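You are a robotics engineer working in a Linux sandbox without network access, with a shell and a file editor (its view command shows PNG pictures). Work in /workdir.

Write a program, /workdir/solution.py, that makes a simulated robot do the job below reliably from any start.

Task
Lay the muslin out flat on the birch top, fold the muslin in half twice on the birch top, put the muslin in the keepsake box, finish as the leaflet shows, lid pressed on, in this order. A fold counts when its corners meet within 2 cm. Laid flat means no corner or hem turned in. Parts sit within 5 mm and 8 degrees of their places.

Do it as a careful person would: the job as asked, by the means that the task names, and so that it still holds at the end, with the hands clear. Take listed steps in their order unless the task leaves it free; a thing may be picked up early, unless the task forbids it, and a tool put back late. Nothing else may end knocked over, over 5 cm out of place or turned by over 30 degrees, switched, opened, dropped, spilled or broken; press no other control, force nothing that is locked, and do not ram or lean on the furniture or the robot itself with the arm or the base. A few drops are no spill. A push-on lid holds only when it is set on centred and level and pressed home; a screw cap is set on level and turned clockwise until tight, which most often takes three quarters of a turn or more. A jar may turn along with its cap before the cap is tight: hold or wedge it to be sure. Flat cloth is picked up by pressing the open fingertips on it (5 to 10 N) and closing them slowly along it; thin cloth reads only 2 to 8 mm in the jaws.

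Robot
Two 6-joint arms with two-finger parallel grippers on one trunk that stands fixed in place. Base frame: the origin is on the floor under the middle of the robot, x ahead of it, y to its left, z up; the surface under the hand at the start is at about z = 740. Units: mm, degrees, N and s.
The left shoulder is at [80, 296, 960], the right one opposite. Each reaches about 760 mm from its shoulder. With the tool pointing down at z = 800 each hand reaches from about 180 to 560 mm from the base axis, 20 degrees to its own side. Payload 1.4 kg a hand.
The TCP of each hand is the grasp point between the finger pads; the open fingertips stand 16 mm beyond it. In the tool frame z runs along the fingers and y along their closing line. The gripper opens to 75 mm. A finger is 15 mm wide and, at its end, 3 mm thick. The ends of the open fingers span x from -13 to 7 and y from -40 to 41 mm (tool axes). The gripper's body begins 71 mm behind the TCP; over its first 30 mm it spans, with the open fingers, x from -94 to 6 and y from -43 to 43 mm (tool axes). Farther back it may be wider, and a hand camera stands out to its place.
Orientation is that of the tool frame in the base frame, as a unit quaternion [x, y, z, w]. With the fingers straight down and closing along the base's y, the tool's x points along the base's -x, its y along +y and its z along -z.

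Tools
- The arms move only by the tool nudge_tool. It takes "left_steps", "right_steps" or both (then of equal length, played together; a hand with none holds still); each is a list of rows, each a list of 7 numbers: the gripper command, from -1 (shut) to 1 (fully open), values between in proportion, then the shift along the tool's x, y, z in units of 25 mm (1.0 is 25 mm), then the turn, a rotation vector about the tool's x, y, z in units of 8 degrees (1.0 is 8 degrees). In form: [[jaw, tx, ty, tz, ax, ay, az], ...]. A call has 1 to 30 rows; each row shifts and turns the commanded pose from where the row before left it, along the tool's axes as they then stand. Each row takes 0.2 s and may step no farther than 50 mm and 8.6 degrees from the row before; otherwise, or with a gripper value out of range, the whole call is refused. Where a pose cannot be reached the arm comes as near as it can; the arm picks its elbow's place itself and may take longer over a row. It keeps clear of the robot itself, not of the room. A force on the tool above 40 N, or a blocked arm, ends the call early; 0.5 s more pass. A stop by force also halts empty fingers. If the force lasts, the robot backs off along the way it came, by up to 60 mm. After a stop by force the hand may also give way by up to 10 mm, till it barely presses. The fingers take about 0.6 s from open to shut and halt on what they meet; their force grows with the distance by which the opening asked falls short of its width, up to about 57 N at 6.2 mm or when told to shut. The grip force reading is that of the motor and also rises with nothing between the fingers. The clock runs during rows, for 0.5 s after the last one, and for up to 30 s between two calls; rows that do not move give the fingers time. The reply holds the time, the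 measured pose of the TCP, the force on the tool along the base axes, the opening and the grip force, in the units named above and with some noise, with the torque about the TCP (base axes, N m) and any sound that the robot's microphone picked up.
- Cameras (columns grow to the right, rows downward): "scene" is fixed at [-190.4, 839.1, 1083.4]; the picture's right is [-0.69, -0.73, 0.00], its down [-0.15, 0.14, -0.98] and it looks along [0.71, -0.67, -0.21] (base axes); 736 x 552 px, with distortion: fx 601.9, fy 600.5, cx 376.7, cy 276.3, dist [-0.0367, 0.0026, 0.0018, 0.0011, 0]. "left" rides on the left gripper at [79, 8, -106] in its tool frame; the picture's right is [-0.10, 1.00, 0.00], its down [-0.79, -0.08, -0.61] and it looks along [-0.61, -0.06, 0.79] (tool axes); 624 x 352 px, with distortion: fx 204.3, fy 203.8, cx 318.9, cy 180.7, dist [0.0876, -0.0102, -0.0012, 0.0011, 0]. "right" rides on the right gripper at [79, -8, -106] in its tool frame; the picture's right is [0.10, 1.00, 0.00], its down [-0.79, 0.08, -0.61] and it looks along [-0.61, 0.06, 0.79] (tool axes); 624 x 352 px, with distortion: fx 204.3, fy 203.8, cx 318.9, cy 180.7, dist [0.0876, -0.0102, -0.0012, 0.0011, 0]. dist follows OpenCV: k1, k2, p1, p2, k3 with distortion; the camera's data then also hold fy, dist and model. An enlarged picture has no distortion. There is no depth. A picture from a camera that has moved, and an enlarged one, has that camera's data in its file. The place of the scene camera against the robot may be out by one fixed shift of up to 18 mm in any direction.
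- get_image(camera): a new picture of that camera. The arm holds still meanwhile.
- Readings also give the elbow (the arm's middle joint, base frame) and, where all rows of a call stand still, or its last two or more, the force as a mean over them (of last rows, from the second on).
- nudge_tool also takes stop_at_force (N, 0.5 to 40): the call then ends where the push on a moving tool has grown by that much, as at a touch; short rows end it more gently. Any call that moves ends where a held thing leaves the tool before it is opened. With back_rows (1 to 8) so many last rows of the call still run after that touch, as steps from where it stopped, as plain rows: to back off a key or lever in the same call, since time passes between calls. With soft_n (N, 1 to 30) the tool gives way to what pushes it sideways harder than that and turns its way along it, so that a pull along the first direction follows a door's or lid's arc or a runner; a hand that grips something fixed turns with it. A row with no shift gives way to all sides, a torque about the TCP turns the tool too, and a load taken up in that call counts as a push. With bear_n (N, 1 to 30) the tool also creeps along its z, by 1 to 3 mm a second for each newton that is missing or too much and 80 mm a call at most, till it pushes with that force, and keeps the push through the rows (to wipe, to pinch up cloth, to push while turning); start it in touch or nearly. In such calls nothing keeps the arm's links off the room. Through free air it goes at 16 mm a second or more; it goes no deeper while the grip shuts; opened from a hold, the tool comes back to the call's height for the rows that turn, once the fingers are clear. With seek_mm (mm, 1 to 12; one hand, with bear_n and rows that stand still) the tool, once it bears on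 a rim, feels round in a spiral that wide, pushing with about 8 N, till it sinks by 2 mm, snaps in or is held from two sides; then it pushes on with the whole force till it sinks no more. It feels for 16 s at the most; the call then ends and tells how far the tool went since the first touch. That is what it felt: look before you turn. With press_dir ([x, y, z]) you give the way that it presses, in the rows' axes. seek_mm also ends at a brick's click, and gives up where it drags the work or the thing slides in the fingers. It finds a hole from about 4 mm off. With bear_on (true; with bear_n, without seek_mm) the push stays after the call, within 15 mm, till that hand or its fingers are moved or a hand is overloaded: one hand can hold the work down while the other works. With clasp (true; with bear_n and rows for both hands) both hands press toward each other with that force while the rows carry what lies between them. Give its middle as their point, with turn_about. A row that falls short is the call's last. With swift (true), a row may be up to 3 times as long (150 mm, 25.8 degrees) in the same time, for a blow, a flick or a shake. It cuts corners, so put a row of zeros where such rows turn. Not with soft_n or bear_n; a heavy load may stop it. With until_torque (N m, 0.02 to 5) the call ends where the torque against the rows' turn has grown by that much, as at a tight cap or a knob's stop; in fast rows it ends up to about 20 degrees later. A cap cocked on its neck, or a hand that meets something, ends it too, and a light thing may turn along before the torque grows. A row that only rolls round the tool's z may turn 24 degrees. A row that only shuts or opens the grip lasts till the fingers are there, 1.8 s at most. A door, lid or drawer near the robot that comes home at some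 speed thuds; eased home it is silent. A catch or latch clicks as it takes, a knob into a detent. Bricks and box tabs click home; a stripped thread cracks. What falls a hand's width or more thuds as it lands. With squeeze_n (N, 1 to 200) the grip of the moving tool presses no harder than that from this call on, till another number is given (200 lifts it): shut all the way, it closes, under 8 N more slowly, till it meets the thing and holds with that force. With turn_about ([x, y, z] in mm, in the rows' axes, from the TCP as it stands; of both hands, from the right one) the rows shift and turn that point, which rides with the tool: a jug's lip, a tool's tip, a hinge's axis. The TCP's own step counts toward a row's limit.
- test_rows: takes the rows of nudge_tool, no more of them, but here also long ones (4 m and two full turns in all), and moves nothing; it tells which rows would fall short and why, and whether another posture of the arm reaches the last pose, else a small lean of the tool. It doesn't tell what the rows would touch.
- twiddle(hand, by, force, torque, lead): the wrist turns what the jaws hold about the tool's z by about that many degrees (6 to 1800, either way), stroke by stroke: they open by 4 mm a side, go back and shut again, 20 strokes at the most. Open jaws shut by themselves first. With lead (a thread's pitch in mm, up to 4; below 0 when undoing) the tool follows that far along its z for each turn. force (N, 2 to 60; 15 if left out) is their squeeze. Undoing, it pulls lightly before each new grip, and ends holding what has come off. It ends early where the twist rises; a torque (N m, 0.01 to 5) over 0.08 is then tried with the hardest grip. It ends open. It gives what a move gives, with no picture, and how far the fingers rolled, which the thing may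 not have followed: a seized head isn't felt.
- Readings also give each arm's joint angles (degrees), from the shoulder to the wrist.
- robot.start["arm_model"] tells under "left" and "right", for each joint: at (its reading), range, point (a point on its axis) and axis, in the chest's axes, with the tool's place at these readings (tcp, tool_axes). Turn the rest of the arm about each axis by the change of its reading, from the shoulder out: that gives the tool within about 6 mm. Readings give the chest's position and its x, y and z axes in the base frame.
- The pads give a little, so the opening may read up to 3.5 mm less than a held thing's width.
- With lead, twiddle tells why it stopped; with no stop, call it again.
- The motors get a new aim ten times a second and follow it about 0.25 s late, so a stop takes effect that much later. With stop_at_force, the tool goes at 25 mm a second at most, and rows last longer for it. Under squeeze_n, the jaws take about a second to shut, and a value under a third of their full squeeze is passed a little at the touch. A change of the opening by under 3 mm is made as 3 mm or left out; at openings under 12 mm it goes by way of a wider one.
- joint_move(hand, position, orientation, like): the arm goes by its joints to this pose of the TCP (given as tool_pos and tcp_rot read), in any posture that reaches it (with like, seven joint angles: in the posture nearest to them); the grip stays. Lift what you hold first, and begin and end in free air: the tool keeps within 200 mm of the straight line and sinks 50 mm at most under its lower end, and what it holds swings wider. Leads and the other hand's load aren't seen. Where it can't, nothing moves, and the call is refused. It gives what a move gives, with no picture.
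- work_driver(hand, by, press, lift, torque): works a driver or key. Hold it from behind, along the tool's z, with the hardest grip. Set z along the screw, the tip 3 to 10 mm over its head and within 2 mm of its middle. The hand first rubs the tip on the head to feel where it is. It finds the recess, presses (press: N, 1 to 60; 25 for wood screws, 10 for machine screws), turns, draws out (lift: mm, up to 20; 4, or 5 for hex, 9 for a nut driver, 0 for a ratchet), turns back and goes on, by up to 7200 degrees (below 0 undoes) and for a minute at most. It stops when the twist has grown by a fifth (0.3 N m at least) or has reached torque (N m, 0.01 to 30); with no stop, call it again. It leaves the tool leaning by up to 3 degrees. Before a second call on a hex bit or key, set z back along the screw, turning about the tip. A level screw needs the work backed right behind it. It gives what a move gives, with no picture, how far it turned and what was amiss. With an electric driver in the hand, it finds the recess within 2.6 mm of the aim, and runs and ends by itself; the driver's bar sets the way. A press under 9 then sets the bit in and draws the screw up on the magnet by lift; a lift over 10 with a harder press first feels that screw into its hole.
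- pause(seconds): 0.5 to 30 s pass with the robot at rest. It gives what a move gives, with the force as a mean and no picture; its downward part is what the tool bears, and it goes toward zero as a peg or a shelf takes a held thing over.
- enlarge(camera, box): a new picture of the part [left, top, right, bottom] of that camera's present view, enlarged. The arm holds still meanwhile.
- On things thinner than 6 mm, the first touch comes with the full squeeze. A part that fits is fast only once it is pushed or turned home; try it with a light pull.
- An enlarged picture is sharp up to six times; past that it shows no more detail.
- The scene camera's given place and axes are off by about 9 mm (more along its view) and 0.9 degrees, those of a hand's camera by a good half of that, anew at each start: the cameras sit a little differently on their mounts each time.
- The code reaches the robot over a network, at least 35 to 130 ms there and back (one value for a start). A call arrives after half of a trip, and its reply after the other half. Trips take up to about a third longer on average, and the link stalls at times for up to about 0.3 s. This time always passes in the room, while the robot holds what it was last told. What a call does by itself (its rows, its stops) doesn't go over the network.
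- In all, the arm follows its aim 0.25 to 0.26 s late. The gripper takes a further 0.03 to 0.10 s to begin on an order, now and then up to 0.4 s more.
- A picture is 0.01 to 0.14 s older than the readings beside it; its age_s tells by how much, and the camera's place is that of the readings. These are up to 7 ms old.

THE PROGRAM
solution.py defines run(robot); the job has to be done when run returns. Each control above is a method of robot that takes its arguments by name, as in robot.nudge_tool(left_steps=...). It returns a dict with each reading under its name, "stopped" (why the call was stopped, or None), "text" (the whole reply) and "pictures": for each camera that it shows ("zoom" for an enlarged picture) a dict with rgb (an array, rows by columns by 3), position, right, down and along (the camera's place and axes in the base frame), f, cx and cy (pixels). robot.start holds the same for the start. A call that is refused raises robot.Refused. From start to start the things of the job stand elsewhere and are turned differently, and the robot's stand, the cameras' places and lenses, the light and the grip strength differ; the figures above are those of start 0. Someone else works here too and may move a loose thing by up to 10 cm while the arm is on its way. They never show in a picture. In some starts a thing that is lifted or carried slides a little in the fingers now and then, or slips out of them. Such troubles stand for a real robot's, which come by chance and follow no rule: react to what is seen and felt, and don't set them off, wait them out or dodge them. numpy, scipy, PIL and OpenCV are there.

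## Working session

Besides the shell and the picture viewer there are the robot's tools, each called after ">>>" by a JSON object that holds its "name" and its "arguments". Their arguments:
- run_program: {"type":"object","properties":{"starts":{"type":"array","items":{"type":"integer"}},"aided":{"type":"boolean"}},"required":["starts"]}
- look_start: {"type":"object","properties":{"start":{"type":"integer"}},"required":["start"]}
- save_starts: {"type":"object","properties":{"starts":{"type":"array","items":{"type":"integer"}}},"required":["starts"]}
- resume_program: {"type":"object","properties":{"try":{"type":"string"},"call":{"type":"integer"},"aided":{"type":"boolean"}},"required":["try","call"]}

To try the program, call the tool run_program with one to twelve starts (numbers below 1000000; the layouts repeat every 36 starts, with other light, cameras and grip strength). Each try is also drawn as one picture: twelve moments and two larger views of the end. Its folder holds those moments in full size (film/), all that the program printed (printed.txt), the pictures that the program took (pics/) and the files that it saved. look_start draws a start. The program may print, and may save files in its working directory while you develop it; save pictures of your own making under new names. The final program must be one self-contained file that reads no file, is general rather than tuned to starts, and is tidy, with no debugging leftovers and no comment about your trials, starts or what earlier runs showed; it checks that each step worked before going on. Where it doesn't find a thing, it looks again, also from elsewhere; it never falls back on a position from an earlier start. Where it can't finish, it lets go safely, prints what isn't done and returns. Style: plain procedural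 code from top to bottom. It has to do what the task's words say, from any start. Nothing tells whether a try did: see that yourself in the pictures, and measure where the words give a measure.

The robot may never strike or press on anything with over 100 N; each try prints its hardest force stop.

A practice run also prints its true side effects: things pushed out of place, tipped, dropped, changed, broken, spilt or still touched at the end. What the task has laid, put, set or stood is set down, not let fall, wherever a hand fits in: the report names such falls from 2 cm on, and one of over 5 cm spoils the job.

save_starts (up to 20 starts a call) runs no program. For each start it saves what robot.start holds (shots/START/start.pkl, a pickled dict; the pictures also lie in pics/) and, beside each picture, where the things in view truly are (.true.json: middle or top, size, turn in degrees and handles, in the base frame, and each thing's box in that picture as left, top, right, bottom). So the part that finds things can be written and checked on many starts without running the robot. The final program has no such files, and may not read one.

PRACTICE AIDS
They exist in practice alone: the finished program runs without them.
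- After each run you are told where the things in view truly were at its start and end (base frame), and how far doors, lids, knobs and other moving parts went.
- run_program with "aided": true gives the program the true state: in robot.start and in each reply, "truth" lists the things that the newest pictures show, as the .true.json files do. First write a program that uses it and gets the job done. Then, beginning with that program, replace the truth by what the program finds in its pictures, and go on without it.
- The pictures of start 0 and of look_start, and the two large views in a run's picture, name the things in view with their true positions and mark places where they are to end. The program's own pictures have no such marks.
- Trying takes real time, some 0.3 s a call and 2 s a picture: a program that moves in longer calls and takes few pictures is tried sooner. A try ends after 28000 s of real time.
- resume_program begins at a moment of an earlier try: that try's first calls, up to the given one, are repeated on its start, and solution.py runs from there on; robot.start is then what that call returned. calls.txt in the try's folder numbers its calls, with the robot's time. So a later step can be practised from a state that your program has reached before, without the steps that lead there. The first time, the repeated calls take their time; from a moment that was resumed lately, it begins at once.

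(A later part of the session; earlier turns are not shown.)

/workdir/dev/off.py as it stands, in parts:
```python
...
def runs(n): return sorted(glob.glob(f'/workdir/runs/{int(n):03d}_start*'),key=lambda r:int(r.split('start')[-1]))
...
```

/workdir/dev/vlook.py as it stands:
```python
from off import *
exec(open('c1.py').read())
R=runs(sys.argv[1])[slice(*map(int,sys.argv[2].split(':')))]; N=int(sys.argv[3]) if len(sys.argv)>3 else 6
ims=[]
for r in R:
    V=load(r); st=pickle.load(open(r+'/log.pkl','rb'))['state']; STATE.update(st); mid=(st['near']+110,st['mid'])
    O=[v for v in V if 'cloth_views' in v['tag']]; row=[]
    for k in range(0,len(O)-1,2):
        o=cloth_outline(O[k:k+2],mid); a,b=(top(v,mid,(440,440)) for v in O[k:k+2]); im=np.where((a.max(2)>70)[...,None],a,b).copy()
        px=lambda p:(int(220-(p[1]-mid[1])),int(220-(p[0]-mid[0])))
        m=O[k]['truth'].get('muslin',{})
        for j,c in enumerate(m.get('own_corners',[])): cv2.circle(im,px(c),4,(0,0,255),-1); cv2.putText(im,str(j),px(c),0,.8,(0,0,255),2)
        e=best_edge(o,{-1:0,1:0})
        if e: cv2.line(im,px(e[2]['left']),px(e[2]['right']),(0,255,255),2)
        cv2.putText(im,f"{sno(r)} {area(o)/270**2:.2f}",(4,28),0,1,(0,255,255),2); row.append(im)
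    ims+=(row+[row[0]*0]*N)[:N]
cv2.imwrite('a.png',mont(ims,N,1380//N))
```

>>> {"name": "run_program", "arguments": {"starts": [0,8,12,22,26,31,29,1,5,15,33,24], "aided": true}}

```text
start 0: the program ran to its end; ended at 245 s after 162 calls; force stops 0; side effects: none; picture: runs/016_start0/film.png
truly, at the start (base frame, mm): muslin middle [444.0, 51.0, 758.0], its own corners [[354.0, 88.0, 747.0], [394.0, 5.0, 741.0], [508.0, -1.0, 742.0], [453.0, 124.0, 741.0]], 21% lying open; birch top top [536.0, -5.0, 740.0], turned -90.0 degrees; keepsake box inside top [375.0, 315.0, 744.0], turned -90.0 degrees; little tray middle [563.0, -230.0, 756.0], turned -98.0 degrees; tooth tin middle [582.0, -390.0, 757.0], turned 61.0 degrees; toy brick middle [463.0, -378.0, 758.0], turned -91.0 degrees; keepsake lid middle [376.0, -148.0, 769.0], turned -102.0 degrees; room light switch middle [300.0, -483.0, 1150.0], slid to -0.0 (shut 0.0, open 4.0); keepsake box middle [375.0, 315.0, 775.0], turned -90.0 degrees; lid board middle [434.0, -245.0, 743.0], turned -98.0 degrees
truly, at the end (base frame, mm): muslin middle [294.0, -172.0, 788.0], its own corners [[353.0, -194.0, 765.0], [342.0, -242.0, 766.0], [204.0, -155.0, 771.0], [222.0, -127.0, 740.0]], 16% lying open; birch top top [536.0, -5.0, 740.0], turned -90.0 degrees; keepsake box inside top [373.0, 367.0, 744.0], turned -90.0 degrees; little tray middle [563.0, -230.0, 756.0], turned -98.0 degrees; tooth tin middle [582.0, -390.0, 757.0], turned 61.0 degrees; toy brick middle [463.0, -378.0, 758.0], turned -91.0 degrees; keepsake lid middle [322.0, -257.0, 769.0], turned -91.0 degrees; keepsake box middle [373.0, 367.0, 775.0], turned -90.0 degrees; lid board middle [434.0, -245.0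, 743.0], turned -98.0 degrees; pink baby t-shirt middle [741.0, 88.0, 770.0], its own corners (two of the hem, then the upper outer ends) [[681.0, 52.0, 742.0], [722.0, 73.0, 741.0], [817.0, 38.0, 744.0], [698.0, 179.0, 741.0]], the middle of its top edge [816.0, 132.0, 749.0], 24% lying open; leaflet middle [749.0, -275.0, 873.0], turned -90.0 degrees; leaflet middle [749.0, 470.0, 873.0], turned -90.0 degrees
truly, parts that move: room light switch slides from 0 (shut) to 4 (open) mm: -0 at the start, -0 to -0 on the way, -0 at the end; pink kit box left front ear turns from 90 (shut) to 0 (open) degrees: -0 at the start, -0 to -0 on the way, -0 at the end; pink kit box left back ear turns from 90 (shut) to 0 (open) degrees: 0 at the start, 0 to 0 on the way, 0 at the end; pink kit box left lid wing turns from 90 (shut) to 0 (open) degrees: 0 at the start, 0 to 0 on the way, 0 at the end; pink kit box left side turns from 90 (shut) to 0 (open) degrees: -0 at the start, -0 to -0 on the way, -0 at the end; pink kit box back wall turns from 90 (shut) to 0 (open) degrees: -0 at the start, -0 to -0 on the way, -0 at the end; pink kit box front wall turns from 90 (shut) to 0 (open) degrees: -0 at the start, -0 to -0 on the way, -0 at the end; pink kit box inner wall turns from 90 (shut) to 0 (open) degrees: -0 at the start, -0 to -0 on the way, -0 at the end
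EXC ValueError: min() iterable argument is empty

start 8: the program ran to its end; ended at 189 s after 128 calls; force stops 0; side effects: none; picture: runs/016_start8/film.png
truly, at the start (base frame, mm): muslin middle [442.0, 42.0, 759.0], its own corners [[354.0, 62.0, 745.0], [389.0, 0.0, 741.0], [499.0, -11.0, 741.0], [450.0, 140.0, 741.0]], 22% lying open; birch top top [536.0, -5.0, 740.0], turned -90.0 degrees; keepsake box inside top [375.0, 315.0, 744.0], turned -90.0 degrees; little tray middle [590.0, -187.0, 756.0], turned 88.0 degrees; tooth tin middle [554.0, -401.0, 758.0], turned -119.0 degrees; toy brick middle [599.0, -337.0, 758.0], turned -117.0 degrees; keepsake lid middle [413.0, -205.0, 769.0], turned 0.0 degrees; keepsake box middle [375.0, 315.0, 775.0], turned -90.0 degrees; lid board middle [461.0, -268.0, 743.0], turned -91.0 degrees
truly, at the end (base frame, mm): muslin middle [281.0, -90.0, 754.0], its own corners [[326.0, -217.0, 780.0], [371.0, -79.0, 756.0], [201.0, 45.0, 685.0], [389.0, -82.0, 744.0]], 34% lying open; birch top top [536.0, -5.0, 740.0], turned -90.0 degrees; keepsake box inside top [370.0, 393.0, 744.0], turned -96.0 degrees; little tray middle [590.0, -187.0, 756.0], turned 88.0 degrees; tooth tin middle [554.0, -401.0, 758.0], turned -119.0 degrees; toy brick middle [599.0, -337.0, 758.0], turned -117.0 degrees; keepsake lid middle [313.0, -240.0, 769.0], turned 0.0 degrees; keepsake box middle [370.0, 393.0, 775.0], turned -96.0 degrees; lid board middle [461.0, -268.0, 743.0], turned -91.0 degrees; pink baby t-shirt middle [741.0, 88.0, 770.0], its own corners (two of the hem, then the upper outer ends) [[681.0, 52.0, 742.0], [722.0, 73.0, 741.0], [817.0, 38.0, 744.0], [698.0, 179.0, 741.0]],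 the middle of its top edge [816.0, 132.0, 749.0], 24% lying open; leaflet middle [746.0, -279.0, 873.0], turned -88.0 degrees; leaflet middle [749.0, 470.0, 873.0], turned -90.0 degrees
truly, parts that move: room light switch slides from 0 (shut) to 4 (open) mm: -0 at the start, -0 to -0 on the way, -0 at the end
EXC ValueError: min() iterable argument is empty

start 12: the program ran to its end; ended at 267 s after 173 calls; force stops 0; side effects: none; picture: runs/016_start12/film.png
truly, at the start (base frame, mm): muslin middle [470.0, 42.0, 763.0], its own corners [[390.0, 89.0, 741.0], [411.0, -9.0, 740.0], [523.0, 19.0, 741.0], [496.0, 148.0, 741.0]], 23% lying open; birch top top [536.0, -5.0, 740.0], turned -90.0 degrees; keepsake box inside top [375.0, 315.0, 744.0], turned -90.0 degrees; little tray middle [580.0, -253.0, 756.0], turned -91.0 degrees; tooth tin middle [574.0, -395.0, 758.0], turned -91.0 degrees; toy brick middle [472.0, -402.0, 758.0], turned -91.0 degrees; keepsake lid middle [403.0, -177.0, 769.0], turned -72.0 degrees; room light switch middle [300.0, -483.0, 1150.0], slid to -0.0 (shut 0.0, open 4.0); keepsake box middle [375.0, 315.0, 775.0], turned -90.0 degrees; lid board middle [454.0, -283.0, 743.0], turned -91.0 degrees
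truly, at the end (base frame, mm): muslin middle [300.0, -39.0, 748.0], its own corners [[236.0, 146.0, 741.0], [382.0, -47.0, 748.0], [255.0, -182.0, 761.0], [424.0, -31.0, 747.0]], 54% lying open; birch top top [536.0, -5.0, 740.0], turned -90.0 degrees; keepsake box inside top [367.0, 395.0, 744.0], turned -96.0 degrees; little tray middle [580.0, -253.0, 756.0], turned -91.0 degrees; tooth tin middle [574.0, -395.0, 758.0], turned -91.0 degrees; toy brick middle [472.0, -402.0, 758.0], turned -91.0 degrees; keepsake lid middle [312.0, -241.0, 768.0], turned -89.0 degrees; keepsake box middle [367.0, 395.0, 775.0], turned -96.0 degrees; lid board middle [454.0, -283.0, 743.0], turned -91.0 degrees; leaflet middle [740.0, -262.0, 873.0], turned -89.0 degrees; pink baby t-shirt middle [741.0, 88.0, 770.0], its own corners (two of the hem, then the upper outer ends) [[681.0, 52.0, 742.0], [722.0, 73.0, 741.0], [817.0, 38.0, 744.0], [698.0, 179.0, 741.0]], the middle of its top edge [816.0, 132.0, 749.0], 24% lying open; leaflet middle [749.0, 470.0, 873.0], turned -90.0 degrees
truly, parts that move: room light switch slides from 0 (shut) to 4 (open) mm: -0 at the start, -0 to -0 on the way, -0 at the end

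start 22: the program ran to its end; ended at 392 s after 290 calls; force stops 0; side effects: none; picture: runs/016_start22/film.png
truly, at the start (base frame, mm): muslin middle [480.0, 44.0, 760.0], its own corners [[392.0, 55.0, 746.0], [423.0, 11.0, 741.0], [543.0, -6.0, 742.0], [512.0, 146.0, 741.0]], 23% lying open; birch top top [536.0, -5.0, 740.0], turned -90.0 degrees; keepsake box inside top [375.0, 315.0, 744.0], turned -90.0 degrees; little tray middle [582.0, -243.0, 756.0], turned -89.0 degrees; tooth tin middle [545.0, -422.0, 756.0], turned -76.0 degrees; toy brick middle [389.0, -373.0, 758.0], turned -166.0 degrees; keepsake lid middle [369.0, -190.0, 768.0], turned -80.0 degrees; lid board middle [456.0, -277.0, 743.0], turned -89.0 degrees; keepsake box middle [375.0, 315.0, 775.0], turned -90.0 degrees
truly, at the end (base frame, mm): muslin middle [412.0, 76.0, 741.0], its own corners [[533.0, -70.0, 741.0], [285.0, -47.0, 754.0], [283.0, 222.0, 744.0], [553.0, 201.0, 741.0]], 98% lying open; birch top top [536.0, -5.0, 740.0], turned -90.0 degrees; keepsake box inside top [366.0, 397.0, 744.0], turned -96.0 degrees; little tray middle [582.0, -243.0, 756.0], turned -89.0 degrees; tooth tin middle [545.0, -422.0, 756.0], turned -76.0 degrees; toy brick middle [389.0, -373.0, 758.0], turned -166.0 degrees; keepsake lid middle [312.0, -224.0, 768.0], turned -89.0 degrees; keepsake box middle [366.0, 397.0, 775.0], turned -96.0 degrees; lid board middle [456.0, -277.0, 743.0], turned -89.0 degrees; leaflet middle [736.0, -267.0, 873.0], turned -90.0 degrees; pink baby t-shirt middle [741.0, 88.0, 770.0], its own corners (two of the hem, then the upper outer ends) [[681.0, 52.0, 742.0], [722.0, 73.0, 741.0], [817.0, 38.0, 744.0], [698.0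, 179.0, 741.0]], the middle of its top edge [816.0, 132.0, 749.0], 24% lying open; leaflet middle [749.0, 470.0, 873.0], turned -90.0 degrees

start 26: the program ran to its end; ended at 237 s after 148 calls; force stops 0; side effects: none; picture: runs/016_start26/film.png
truly, at the start (base frame, mm): muslin middle [486.0, 31.0, 763.0], its own corners [[399.0, 41.0, 744.0], [445.0, -4.0, 741.0], [539.0, -44.0, 748.0], [494.0, 129.0, 743.0]], 21% lying open; birch top top [536.0, -5.0, 740.0], turned -90.0 degrees; keepsake box inside top [375.0, 315.0, 744.0], turned -90.0 degrees; little tray middle [599.0, -212.0, 755.0], turned 87.0 degrees; tooth tin middle [599.0, -374.0, 757.0], turned -76.0 degrees; toy brick middle [502.0, -390.0, 758.0], turned -15.0 degrees; keepsake lid middle [388.0, -153.0, 769.0], turned 66.0 degrees; keepsake box middle [375.0, 315.0, 775.0], turned -90.0 degrees; lid board middle [433.0, -262.0, 743.0], turned -90.0 degrees; pink baby t-shirt middle [741.0, 88.0, 770.0], its own corners (two of the hem, then the upper outer ends) [[681.0, 52.0, 742.0], [722.0, 73.0, 741.0], [817.0, 38.0, 744.0], [698.0, 179.0, 741.0]], the middle of its top edge [816.0, 132.0, 749.0], 24% lying open
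truly, at the end (base frame, mm): muslin middle [357.0, -147.0, 777.0], its own corners [[272.0, -127.0, 765.0], [413.0, -148.0, 766.0], [263.0, -133.0, 787.0], [394.0, -155.0, 768.0]], 18% lying open; birch top top [536.0, -5.0, 740.0], turned -90.0 degrees; keepsake box inside top [377.0, 367.0, 744.0], turned -90.0 degrees; little tray middle [600.0, -212.0, 755.0], turned 87.0 degrees; tooth tin middle [600.0, -374.0, 757.0], turned -76.0 degrees; toy brick middle [502.0, -390.0, 758.0], turned -15.0 degrees; keepsake lid middle [312.0, -242.0, 769.0], turned 90.0 degrees; keepsake box middle [377.0, 367.0, 775.0], turned -90.0 degrees; lid board middle [433.0, -262.0, 743.0], turned -90.0 degrees; pink baby t-shirt middle [741.0, 88.0, 770.0], its own corners (two of the hem, then the upper outer ends) [[681.0, 52.0, 742.0], [722.0, 73.0, 741.0], [817.0, 38.0, 744.0], [698.0, 179.0, 741.0]], the middle of its top edge [816.0, 132.0, 749.0], 24% lying open; leaflet middle [749.0, -275.0, 873.0], turned -90.0 degrees; leaflet middle [749.0, 470.0, 873.0], turned -90.0 degrees
EXC ValueError: min() iterable argument is empty

start 31: the program ran to its end; ended at 436 s after 288 calls; force stops 0; side effects: none; picture: runs/016_start31/film.png
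truly, at the start (base frame, mm): muslin middle [441.0, 32.0, 762.0], its own corners [[361.0, 60.0, 741.0], [390.0, -15.0, 741.0], [501.0, -31.0, 741.0], [474.0, 121.0, 741.0]], 23% lying open; birch top top [536.0, -5.0, 740.0], turned -90.0 degrees; keepsake box inside top [375.0, 315.0, 744.0], turned -90.0 degrees; little tray middle [562.0, -208.0, 756.0], turned -82.0 degrees; tooth tin middle [590.0, -371.0, 758.0], turned -149.0 degrees; toy brick middle [471.0, -403.0, 752.0], turned 97.0 degrees; keepsake lid middle [390.0, -238.0, 769.0], turned -82.0 degrees; keepsake box middle [375.0, 315.0, 775.0], turned -90.0 degrees; lid board middle [441.0, -256.0, 743.0], turned -82.0 degrees
truly, at the end (base frame, mm): muslin middle [401.0, 95.0, 742.0], its own corners [[512.0, 231.0, 741.0], [494.0, -19.0, 741.0], [306.0, -40.0, 757.0], [311.0, 211.0, 758.0]], 83% lying open; birch top top [536.0, -5.0, 740.0], turned -90.0 degrees; keepsake box inside top [363.0, 391.0, 744.0], turned -95.0 degrees; little tray middle [562.0, -208.0, 756.0], turned -82.0 degrees; tooth tin middle [590.0, -371.0, 758.0], turned -149.0 degrees; toy brick middle [471.0, -403.0, 752.0], turned 97.0 degrees; keepsake lid middle [313.0, -241.0, 769.0], turned -90.0 degrees; keepsake box middle [363.0, 391.0, 775.0], turned -95.0 degrees; lid board middle [441.0, -256.0, 743.0], turned -82.0 degrees; leaflet middle [741.0, -236.0, 873.0], turned -90.0 degrees; pink baby t-shirt middle [741.0, 88.0, 770.0], its own corners (two of the hem, then the upper outer ends) [[681.0, 52.0, 742.0], [722.0, 73.0, 741.0], [817.0, 38.0, 744.0], [698.0, 179.0, 741.0]], the middle of its top edge [816.0, 132.0, 749.0], 24% lying open; leaflet middle [749.0, 470.0, 873.0], turned -90.0 degrees
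truly, parts that move: room light switch slides from 0 (shut) to 4 (open) mm: -0 at the start, -0 to -0 on the way, -0 at the end

start 29: the program ran to its end; ended at 250 s after 163 calls; force stops 0; side effects: none; picture: runs/016_start29/film.png
truly, at the start (base frame, mm): muslin middle [473.0, 27.0, 759.0], its own corners [[389.0, 49.0, 745.0], [432.0, -26.0, 741.0], [535.0, 10.0, 741.0], [506.0, 140.0, 741.0]], 24% lying open; birch top top [536.0, -5.0, 740.0], turned -90.0 degrees; keepsake box inside top [375.0, 315.0, 744.0], turned -90.0 degrees; little tray middle [608.0, -179.0, 755.0], turned -89.0 degrees; tooth tin middle [568.0, -394.0, 758.0], turned -88.0 degrees; toy brick middle [510.0, -414.0, 758.0], turned 73.0 degrees; keepsake lid middle [430.0, -158.0, 769.0], turned 174.0 degrees; keepsake box middle [375.0, 315.0, 775.0], turned -90.0 degrees; lid board middle [443.0, -288.0, 743.0], turned -88.0 degrees
truly, at the end (base frame, mm): muslin middle [314.0, -164.0, 772.0], its own corners [[377.0, -103.0, 741.0], [282.0, -202.0, 796.0], [240.0, -204.0, 762.0], [266.0, -184.0, 762.0]], 20% lying open; birch top top [536.0, -5.0, 740.0], turned -90.0 degrees; keepsake box inside top [375.0, 368.0, 744.0], turned -90.0 degrees; little tray middle [608.0, -179.0, 755.0], turned -89.0 degrees; tooth tin middle [568.0, -394.0, 758.0], turned -88.0 degrees; toy brick middle [510.0, -414.0, 758.0], turned 73.0 degrees; keepsake lid middle [310.0, -241.0, 768.0], turned -180.0 degrees; keepsake box middle [375.0, 368.0, 775.0], turned -90.0 degrees; lid board middle [443.0, -288.0, 743.0], turned -88.0 degrees; pink baby t-shirt middle [741.0, 88.0, 770.0], its own corners (two of the hem, then the upper outer ends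) [[681.0, 52.0, 742.0], [722.0, 73.0, 741.0], [817.0, 38.0, 744.0], [698.0, 179.0, 741.0]], the middle of its top edge [816.0, 132.0, 749.0], 24% lying open; leaflet middle [749.0, -275.0, 873.0], turned -90.0 degrees; leaflet middle [749.0, 470.0, 873.0], turned -90.0 degrees
EXC ValueError: min() iterable argument is empty

start 1: the program ran to its end; ended at 389 s after 274 calls; force stops 0; side effects: none; picture: runs/016_start1/film.png
truly, at the start (base frame, mm): muslin middle [498.0, 35.0, 757.0], its own corners [[409.0, 68.0, 747.0], [444.0, -17.0, 741.0], [557.0, -56.0, 743.0], [523.0, 100.0, 742.0]], 26% lying open; birch top top [536.0, -5.0, 740.0], turned -90.0 degrees; keepsake box inside top [375.0, 315.0, 744.0], turned -90.0 degrees; little tray middle [573.0, -213.0, 756.0], turned -110.0 degrees; tooth tin middle [591.0, -372.0, 758.0], turned -119.0 degrees; toy brick middle [407.0, -381.0, 758.0], turned 104.0 degrees; keepsake lid middle [345.0, -224.0, 769.0], turned -7.0 degrees; keepsake box middle [375.0, 315.0, 775.0], turned -90.0 degrees; lid board middle [435.0, -260.0, 743.0], turned -91.0 degrees
truly, at the end (base frame, mm): muslin middle [390.0, 93.0, 743.0], its own corners [[296.0, -49.0, 745.0], [484.0, -22.0, 741.0], [465.0, 236.0, 741.0], [319.0, 210.0, 750.0]], 76% lying open; birch top top [536.0, -5.0, 740.0], turned -90.0 degrees; keepsake box inside top [367.0, 395.0, 744.0], turned -96.0 degrees; little tray middle [573.0, -213.0, 756.0], turned -110.0 degrees; tooth tin middle [591.0, -372.0, 758.0], turned -119.0 degrees; toy brick middle [407.0, -381.0, 758.0], turned 104.0 degrees; keepsake lid middle [317.0, -229.0, 769.0], turned 0.0 degrees; keepsake box middle [367.0, 395.0, 775.0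], turned -96.0 degrees; lid board middle [435.0, -260.0, 743.0], turned -91.0 degrees; pink baby t-shirt middle [741.0, 88.0, 770.0], its own corners (two of the hem, then the upper outer ends) [[681.0, 52.0, 742.0], [722.0, 73.0, 741.0], [817.0, 38.0, 744.0], [698.0, 179.0, 741.0]], the middle of its top edge [816.0, 132.0, 749.0], 24% lying open; leaflet middle [749.0, -275.0, 873.0], turned -90.0 degrees
truly, parts that move: pink kit box left back ear turns from 90 (shut) to 0 (open) degrees: 0 at the start, 0 to 0 on the way, 0 at the end; pink kit box left lid wing turns from 90 (shut) to 0 (open) degrees: 0 at the start, 0 to 0 on the way, 0 at the end; pink kit box left side turns from 90 (shut) to 0 (open) degrees: -0 at the start, -0 to -0 on the way, -0 at the end; pink kit box left front ear turns from 90 (shut) to 0 (open) degrees: -0 at the start, -0 to -0 on the way, -0 at the end; pink kit box front wall turns from 90 (shut) to 0 (open) degrees: -0 at the start, -0 to -0 on the way, -0 at the end; pink kit box wall top turns from 90 (shut) to 0 (open) degrees: -0 at the start, -0 to -0 on the way, -0 at the end; pink kit box inner wall turns from 90 (shut) to 0 (open) degrees: -0 at the start, -0 to -0 on the way, -0 at the end; pink kit box lid turns from 90 (shut) to 0 (open) degrees: -0 at the start, -0 to -0 on the way, -0 at the end

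start 5: the program ran to its end; ended at 243 s after 152 calls; force stops 0; side effects: none; picture: runs/016_start5/film.png
truly, at the start (base frame, mm): muslin middle [499.0, -53.0, 762.0], its own corners [[408.0, -51.0, 745.0], [457.0, -103.0, 741.0], [556.0, -121.0, 747.0], [508.0, 37.0, 741.0]], 21% lying open; birch top top [536.0, -105.0, 740.0], turned -90.0 degrees; keepsake box inside top [375.0, 215.0, 744.0], turned -90.0 degrees; little tray middle [582.0, -334.0, 756.0], turned -92.0 degrees; tooth tin middle [530.0, -485.0, 758.0], turned 79.0 degrees; toy brick middle [609.0, -488.0, 758.0], turned 168.0 degrees; keepsake lid middle [389.0, -266.0, 769.0], turned 14.0 degrees; keepsake box middle [375.0, 215.0, 775.0], turned -90.0 degrees; lid board middle [455.0, -361.0, 743.0], turned -92.0 degrees
truly, at the end (base frame, mm): muslin middle [341.0, 9.0, 744.0], its own corners [[303.0, 160.0, 758.0], [437.0, 9.0, 749.0], [315.0, -187.0, 743.0], [434.0, 36.0, 747.0]], 46% lying open; birch top top [536.0, -105.0, 740.0], turned -90.0 degrees; keepsake box inside top [366.0, 296.0, 744.0], turned -97.0 degrees; little tray middle [582.0, -334.0, 756.0], turned -92.0 degrees; tooth tin middle [530.0, -485.0, 758.0], turned 79.0 degrees; toy brick middle [609.0, -488.0, 758.0], turned 167.0 degrees; keepsake lid middle [314.0, -342.0, 769.0], turned 0.0 degrees; keepsake box middle [366.0, 296.0, 775.0], turned -97.0 degrees; lid board middle [455.0, -361.0, 743.0], turned -92.0 degrees; pink baby t-shirt middle [741.0, -12.0, 770.0], its own corners (two of the hem, then the upper outer ends) [[681.0, -48.0, 742.0], [722.0, -27.0, 741.0], [817.0, -62.0, 744.0], [698.0, 79.0, 741.0]], the middle of its top edge [816.0, 32.0, 749.0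], 24% lying open; leaflet middle [749.0, -375.0, 873.0], turned -90.0 degrees; leaflet middle [749.0, 370.0, 873.0], turned -90.0 degrees
EXC ValueError: min() iterable argument is empty

start 15: the program ran to its end; ended at 54 s after 41 calls; force stops 0; side effects: keep lid is still touched; picture: runs/016_start15/film.png
truly, at the start (base frame, mm): muslin middle [418.0, 49.0, 760.0], its own corners [[330.0, 61.0, 746.0], [362.0, 12.0, 741.0], [499.0, -8.0, 741.0], [436.0, 132.0, 741.0]], 24% lying open; birch top top [486.0, -5.0, 740.0], turned -90.0 degrees; keepsake box inside top [325.0, 315.0, 744.0], turned -90.0 degrees; little tray middle [532.0, -231.0, 756.0], turned 86.0 degrees; tooth tin middle [491.0, -408.0, 758.0], turned -28.0 degrees; toy brick middle [400.0, -401.0, 758.0], turned -76.0 degrees; keepsake lid middle [344.0, -251.0, 769.0], turned -87.0 degrees; room light switch middle [250.0, -483.0, 1150.0], slid to -0.0 (shut 0.0, open 4.0); keepsake box middle [325.0, 315.0, 775.0], turned -90.0 degrees; lid board middle [393.0, -274.0, 743.0], turned -87.0 degrees; pink baby t-shirt middle [691.0, 88.0, 770.0], its own corners (two of the hem, then the upper outer ends) [[631.0, 52.0, 742.0], [672.0, 73.0, 741.0], [767.0, 38.0, 744.0], [648.0, 179.0, 741.0]], the middle of its top edge [766.0, 132.0, 749.0], 24% lying open; leaflet middle [696.0, -280.0, 873.0], turned -91.0 degrees
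truly, at the end (base frame, mm): muslin middle [418.0, 49.0, 760.0], its own corners [[330.0, 61.0, 746.0], [362.0, 12.0, 741.0], [499.0, -8.0, 741.0], [436.0, 132.0, 741.0]], 24% lying open; keepsake box inside top [325.0, 315.0, 744.0], turned -90.0 degrees; little tray middle [532.0, -231.0, 756.0], turned 86.0 degrees; tooth tin middle [491.0, -408.0, 758.0], turned -28.0 degrees; toy brick middle [400.0, -401.0, 758.0], turned -76.0 degrees; keepsake lid middle [268.0, -243.0, 807.0], turned -90.0 degrees; lid board middle [393.0, -274.0, 743.0], turned -87.0 degrees; keepsake box middle [325.0, 315.0, 775.0], turned -90.0 degrees; leaflet middle [696.0, -280.0, 873.0], turned -91.0 degrees
truly, parts that move: room light switch slides from 0 (shut) to 4 (open) mm: -0 at the start, -0 to -0 on the way, -0 at the end
EXC RuntimeError: the right hand cannot reach [ 242. -244.  777.]

start 33: the program ran to its end; ended at 41 s after 32 calls; force stops 0; side effects: none; picture: runs/016_start33/film.png
truly, at the start (base frame, mm): muslin middle [388.0, 41.0, 758.0], its own corners [[286.0, 65.0, 744.0], [332.0, -32.0, 741.0], [446.0, -41.0, 742.0], [432.0, 124.0, 741.0]], 27% lying open; birch top top [436.0, -5.0, 740.0], turned -90.0 degrees; keepsake box inside top [275.0, 315.0, 744.0], turned -90.0 degrees; little tray middle [465.0, -157.0, 756.0], turned -91.0 degrees; tooth tin middle [466.0, -319.0, 758.0], turned -78.0 degrees; toy brick middle [326.0, -409.0, 756.0], turned -111.0 degrees; keepsake lid middle [266.0, -228.0, 769.0], turned -173.0 degrees; keepsake box middle [275.0, 315.0, 775.0], turned -90.0 degrees; lid board middle [338.0, -264.0, 743.0], turned -90.0 degrees; pink baby t-shirt middle [641.0, 88.0, 770.0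], its own corners (two of the hem, then the upper outer ends) [[581.0, 52.0, 742.0], [622.0, 73.0, 741.0], [717.0, 38.0, 744.0], [598.0, 179.0, 741.0]], the middle of its top edge [716.0, 132.0, 749.0], 24% lying open; leaflet middle [641.0, -280.0, 873.0], turned -90.0 degrees; leaflet middle [649.0, 470.0, 873.0], turned -90.0 degrees
truly, at the end (base frame, mm): muslin middle [388.0, 41.0, 758.0], its own corners [[286.0, 65.0, 744.0], [332.0, -32.0, 741.0], [446.0, -41.0, 742.0], [432.0, 124.0, 741.0]], 27% lying open; birch top top [436.0, -5.0, 740.0], turned -90.0 degrees; keepsake box inside top [275.0, 315.0, 744.0], turned -90.0 degrees; little tray middle [465.0, -157.0, 756.0], turned -91.0 degrees; tooth tin middle [466.0, -319.0, 758.0], turned -78.0 degrees; toy brick middle [326.0, -409.0, 756.0], turned -111.0 degrees; keepsake lid middle [266.0, -228.0, 769.0], turned -173.0 degrees; keepsake box middle [275.0, 315.0, 775.0], turned -90.0 degrees; lid board middle [338.0, -264.0, 743.0], turned -90.0 degrees; leaflet middle [641.0, -280.0, 873.0], turned -90.0 degrees; leaflet middle [649.0, 470.0, 873.0], turned -90.0 degrees
truly, parts that move: room light switch slides from 0 (shut) to 4 (open) mm: -0 at the start, -0 to -0 on the way, -0 at the end
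EXC TypeError: 'NoneType' object is not subscriptable

start 24: the program ran to its end; ended at 336 s after 226 calls; force stops 0; side effects: none; picture: runs/016_start24/film.png
truly, at the start (base frame, mm): muslin middle [409.0, -50.0, 759.0], its own corners [[326.0, 11.0, 745.0], [357.0, -77.0, 742.0], [435.0, -159.0, 741.0], [426.0, 24.0, 740.0]], 24% lying open; keepsake box inside top [375.0, 215.0, 744.0], turned -90.0 degrees; little tray middle [568.0, -363.0, 756.0], turned -98.0 degrees; tooth tin middle [547.0, -517.0, 758.0], turned -102.0 degrees; toy brick middle [487.0, -509.0, 758.0], turned 159.0 degrees; keepsake lid middle [394.0, -347.0, 769.0], turned -98.0 degrees; room light switch middle [300.0, -583.0, 1150.0], slid to -0.0 (shut 0.0, open 4.0); keepsake box middle [375.0, 215.0, 775.0], turned -90.0 degrees; lid board middle [438.0, -378.0, 743.0], turned -98.0 degrees
truly, at the end (base frame, mm): muslin middle [300.0, -179.0, 756.0], its own corners [[243.0, -27.0, 744.0], [418.0, -135.0, 741.0], [258.0, -198.0, 765.0], [355.0, -233.0, 789.0]], 44% lying open; birch top top [536.0, -105.0, 740.0], turned -90.0 degrees; keepsake box inside top [367.0, 287.0, 744.0], turned -94.0 degrees; little tray middle [568.0, -363.0, 756.0], turned -98.0 degrees; tooth tin middle [547.0, -517.0, 758.0], turned -102.0 degrees; toy brick middle [487.0, -509.0, 758.0], turned 159.0 degrees; keepsake lid middle [310.0, -341.0, 769.0], turned -91.0 degrees; keepsake box middle [367.0, 287.0, 775.0], turned -94.0 degrees; lid board middle [438.0, -378.0, 743.0], turned -98.0 degrees; leaflet middle [731.0, -363.0, 873.0], turned -90.0 degrees; pink baby t-shirt middle [741.0, -12.0, 770.0], its own corners (two of the hem, then the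 upper outer ends) [[681.0, -48.0, 742.0], [722.0, -27.0, 741.0], [817.0, -62.0, 744.0], [698.0, 79.0, 741.0]], the middle of its top edge [816.0, 32.0, 749.0], 24% lying open; leaflet middle [749.0, 370.0, 873.0], turned -90.0 degrees
truly, parts that move: room light switch slides from 0 (shut) to 4 (open) mm: -0 at the start, -0 to -0 on the way, -0 at the end
```

```bash
cd /workdir/dev; for s in 22 31 1; do echo == $s; grep -A12 TRIAL ../runs/016_start$s/out.txt | grep -E "TRIAL|  up|span|released|tcp|FAILED" | sed 's/muslin//; s/{}//; s/^\[[0-9]* t[0-9]*\]//' | tr '\n' ' ' | sed 's/TRIAL/\nTRIAL/g' | tr -s ' ' | cut -c1-260; echo; done; python3 - <<'E'
s=open('vlook.py').read()
s=s.replace("R=runs(sys.argv[1])[slice(*map(int,sys.argv[2].split(':')))]","R=[f'../runs/{int(sys.argv[1]):03d}_start{k}' for k in sys.argv[2].split(',')]")
open('vlook.py','w').write(s)
E
OMP_NUM_THREADS=1 python3 vlook.py 16 0,22,29,8,26,1,12,31,5,24 8
```

```text
== 22
 
TRIAL 35 42 35 0 up [(1.1, 49.5), (1.9, 50.0)] span 255 lag 25 1.1 1.9 tcp [299.4 217.7 789.6] [297.9 -29. 787.7] released (484,-90,1) (294,-13,2) (266,222,1) (530,180,5) 0.93 767.0 
TRIAL 24 36 20 30 up [(2.3, 6.3), (2.2, 7.2)] span 245 lag 21 2.3 2.2 tcp [294. 209.5 776.7] [296.4 -25.8 780.2] released (290,-48,13) (546,-41,1) (543,228,8) (280,223,14) 0.96 754.0 
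TRIAL 18 34 25 0 up [(1.4, 50.0), (1.8, 49.6)] span 243 lag 23 1.4 1.8 tcp [298.1 209.8 782.5] [298.4 -25.2 778.9] released (508,-87,1) (324,0,6) (290,226,1) (554,184,1) 0.95 759.0 
TRIAL 29 38 45 0 up [(2.3, 7.3), (1.6, 49.6)] span 246 lag 20 2.3 1.6 tcp [296.9 212.4 802.9] [299.6 -27.5 799.6] released (271,-48,14) (528,-43,1) (529,227,1) (267,223,14) 0.97 754.0 
TRIAL 24 36 10 0 up [(2.1, 9.7), (2.2, 8.8)] span 236 lag 16 2.1 2.2 tcp [298.3 207.1 766.9] [296. -23. 766.5] released (539,-48,1) (287,-41,13) (274,221,18) (537,225,1) 0.96 762.0 
TRIAL 24 36 30 0 up [(1.9, 49.6), (2.1, 10.3)] span 248 lag 18 1.9 2.1 tcp [297. 212.8 786.3] [297.1 -28. 782.6] released (280,-47,13) (534,-34,1) (524,236,1) (264,221,14) 0.97 754.0 
TRIAL 18 34 10 0 up [(1.6, 4.5), (1.6, 49.8)] span 244 lag 22 1.6 1.6 tcp [297.8 212.5 770.4] [293.9 -26.6 765.8] released (533,-70,1) (285,-47,14) (283,222,4) (553,201,1) 0.98 754.0 

== 31
 
TRIAL 18 34 25 0 up [(1.6, 0.0), (1.9, 5.0)] span 290 lag 4 0.0 1.9 tcp [295.6 238.6 778.7] [293.4 -57.1 779.2] released (439,-60,1) (547,-18,13) (294,-84,2) (507,-27,32) 0.28 772.0 
TRIAL 29 38 45 0 up [(1.3, 56.7), (1.6, 57.3)] span 256 lag 24 1.3 1.6 tcp [300.3 213.9 801.7] [295.4 -31.9 801.4] released (337,201,10) (296,-51,2) (492,-90,2) (521,171,10) 0.85 754.0 
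TRIAL 24 36 10 0 up [(1.9, 6.2), (2.2, 9.3)] span 248 lag 18 1.9 2.2 tcp [302.6 211.2 771. ] [293.3 -27. 770.1] released (507,232,1) (505,-26,1) (274,-48,12) (270,210,2) 0.9 755.0 
TRIAL 24 36 30 0 up [(2.2, 11.3), (2.6, 11.3)] span 244 lag 22 2.2 2.6 tcp [299.4 210.5 784.2] [294.4 -24.5 784.5] released (289,230,8) (288,-27,6) (487,-84,2) (519,175,10) 0.86 759.0 
TRIAL 18 34 10 0 up [(1.6, 56.7), (1.3, 57.8)] span 233 lag 16 1.6 1.3 tcp [300.3 203. 770.4] [293.9 -19.9 768.4] released (512,231,1) (494,-19,1) (306,-40,17) (311,211,18) 0.83 758.0 

== 1
 
TRIAL 24 36 10 0 up [(2.1, 11.8), (1.8, 55.7)] span 244 lag 22 2.1 1.8 tcp [301.1 206.5 768.5] [296.9 -27.6 768.8] released (282,-46,14) (490,-31,1) (491,224,1) (288,219,14) 0.87 755.0 
TRIAL 24 36 30 0 up [(2.7, 9.5), (3.0, 8.3)] span 244 lag 22 2.7 3.0 tcp [297.9 207.6 784. ] [296.6 -28.2 783.9] released (493,-47,1) (295,-33,4) (307,220,10) (489,220,1) 0.82 765.0 
TRIAL 18 34 10 0 up [(2.1, 10.3), (0.0, 42.4)] PINCH FAILED 
TRIAL 35 42 35 0 up [(2.1, 55.5), (1.8, 55.5)] span 237 lag 15 2.1 1.8 tcp [297.9 202.6 787.8] [295.7 -24.7 789. ] released (296,-49,5) (484,-22,1) (465,236,1) (319,210,10) 0.76 763.0 
```

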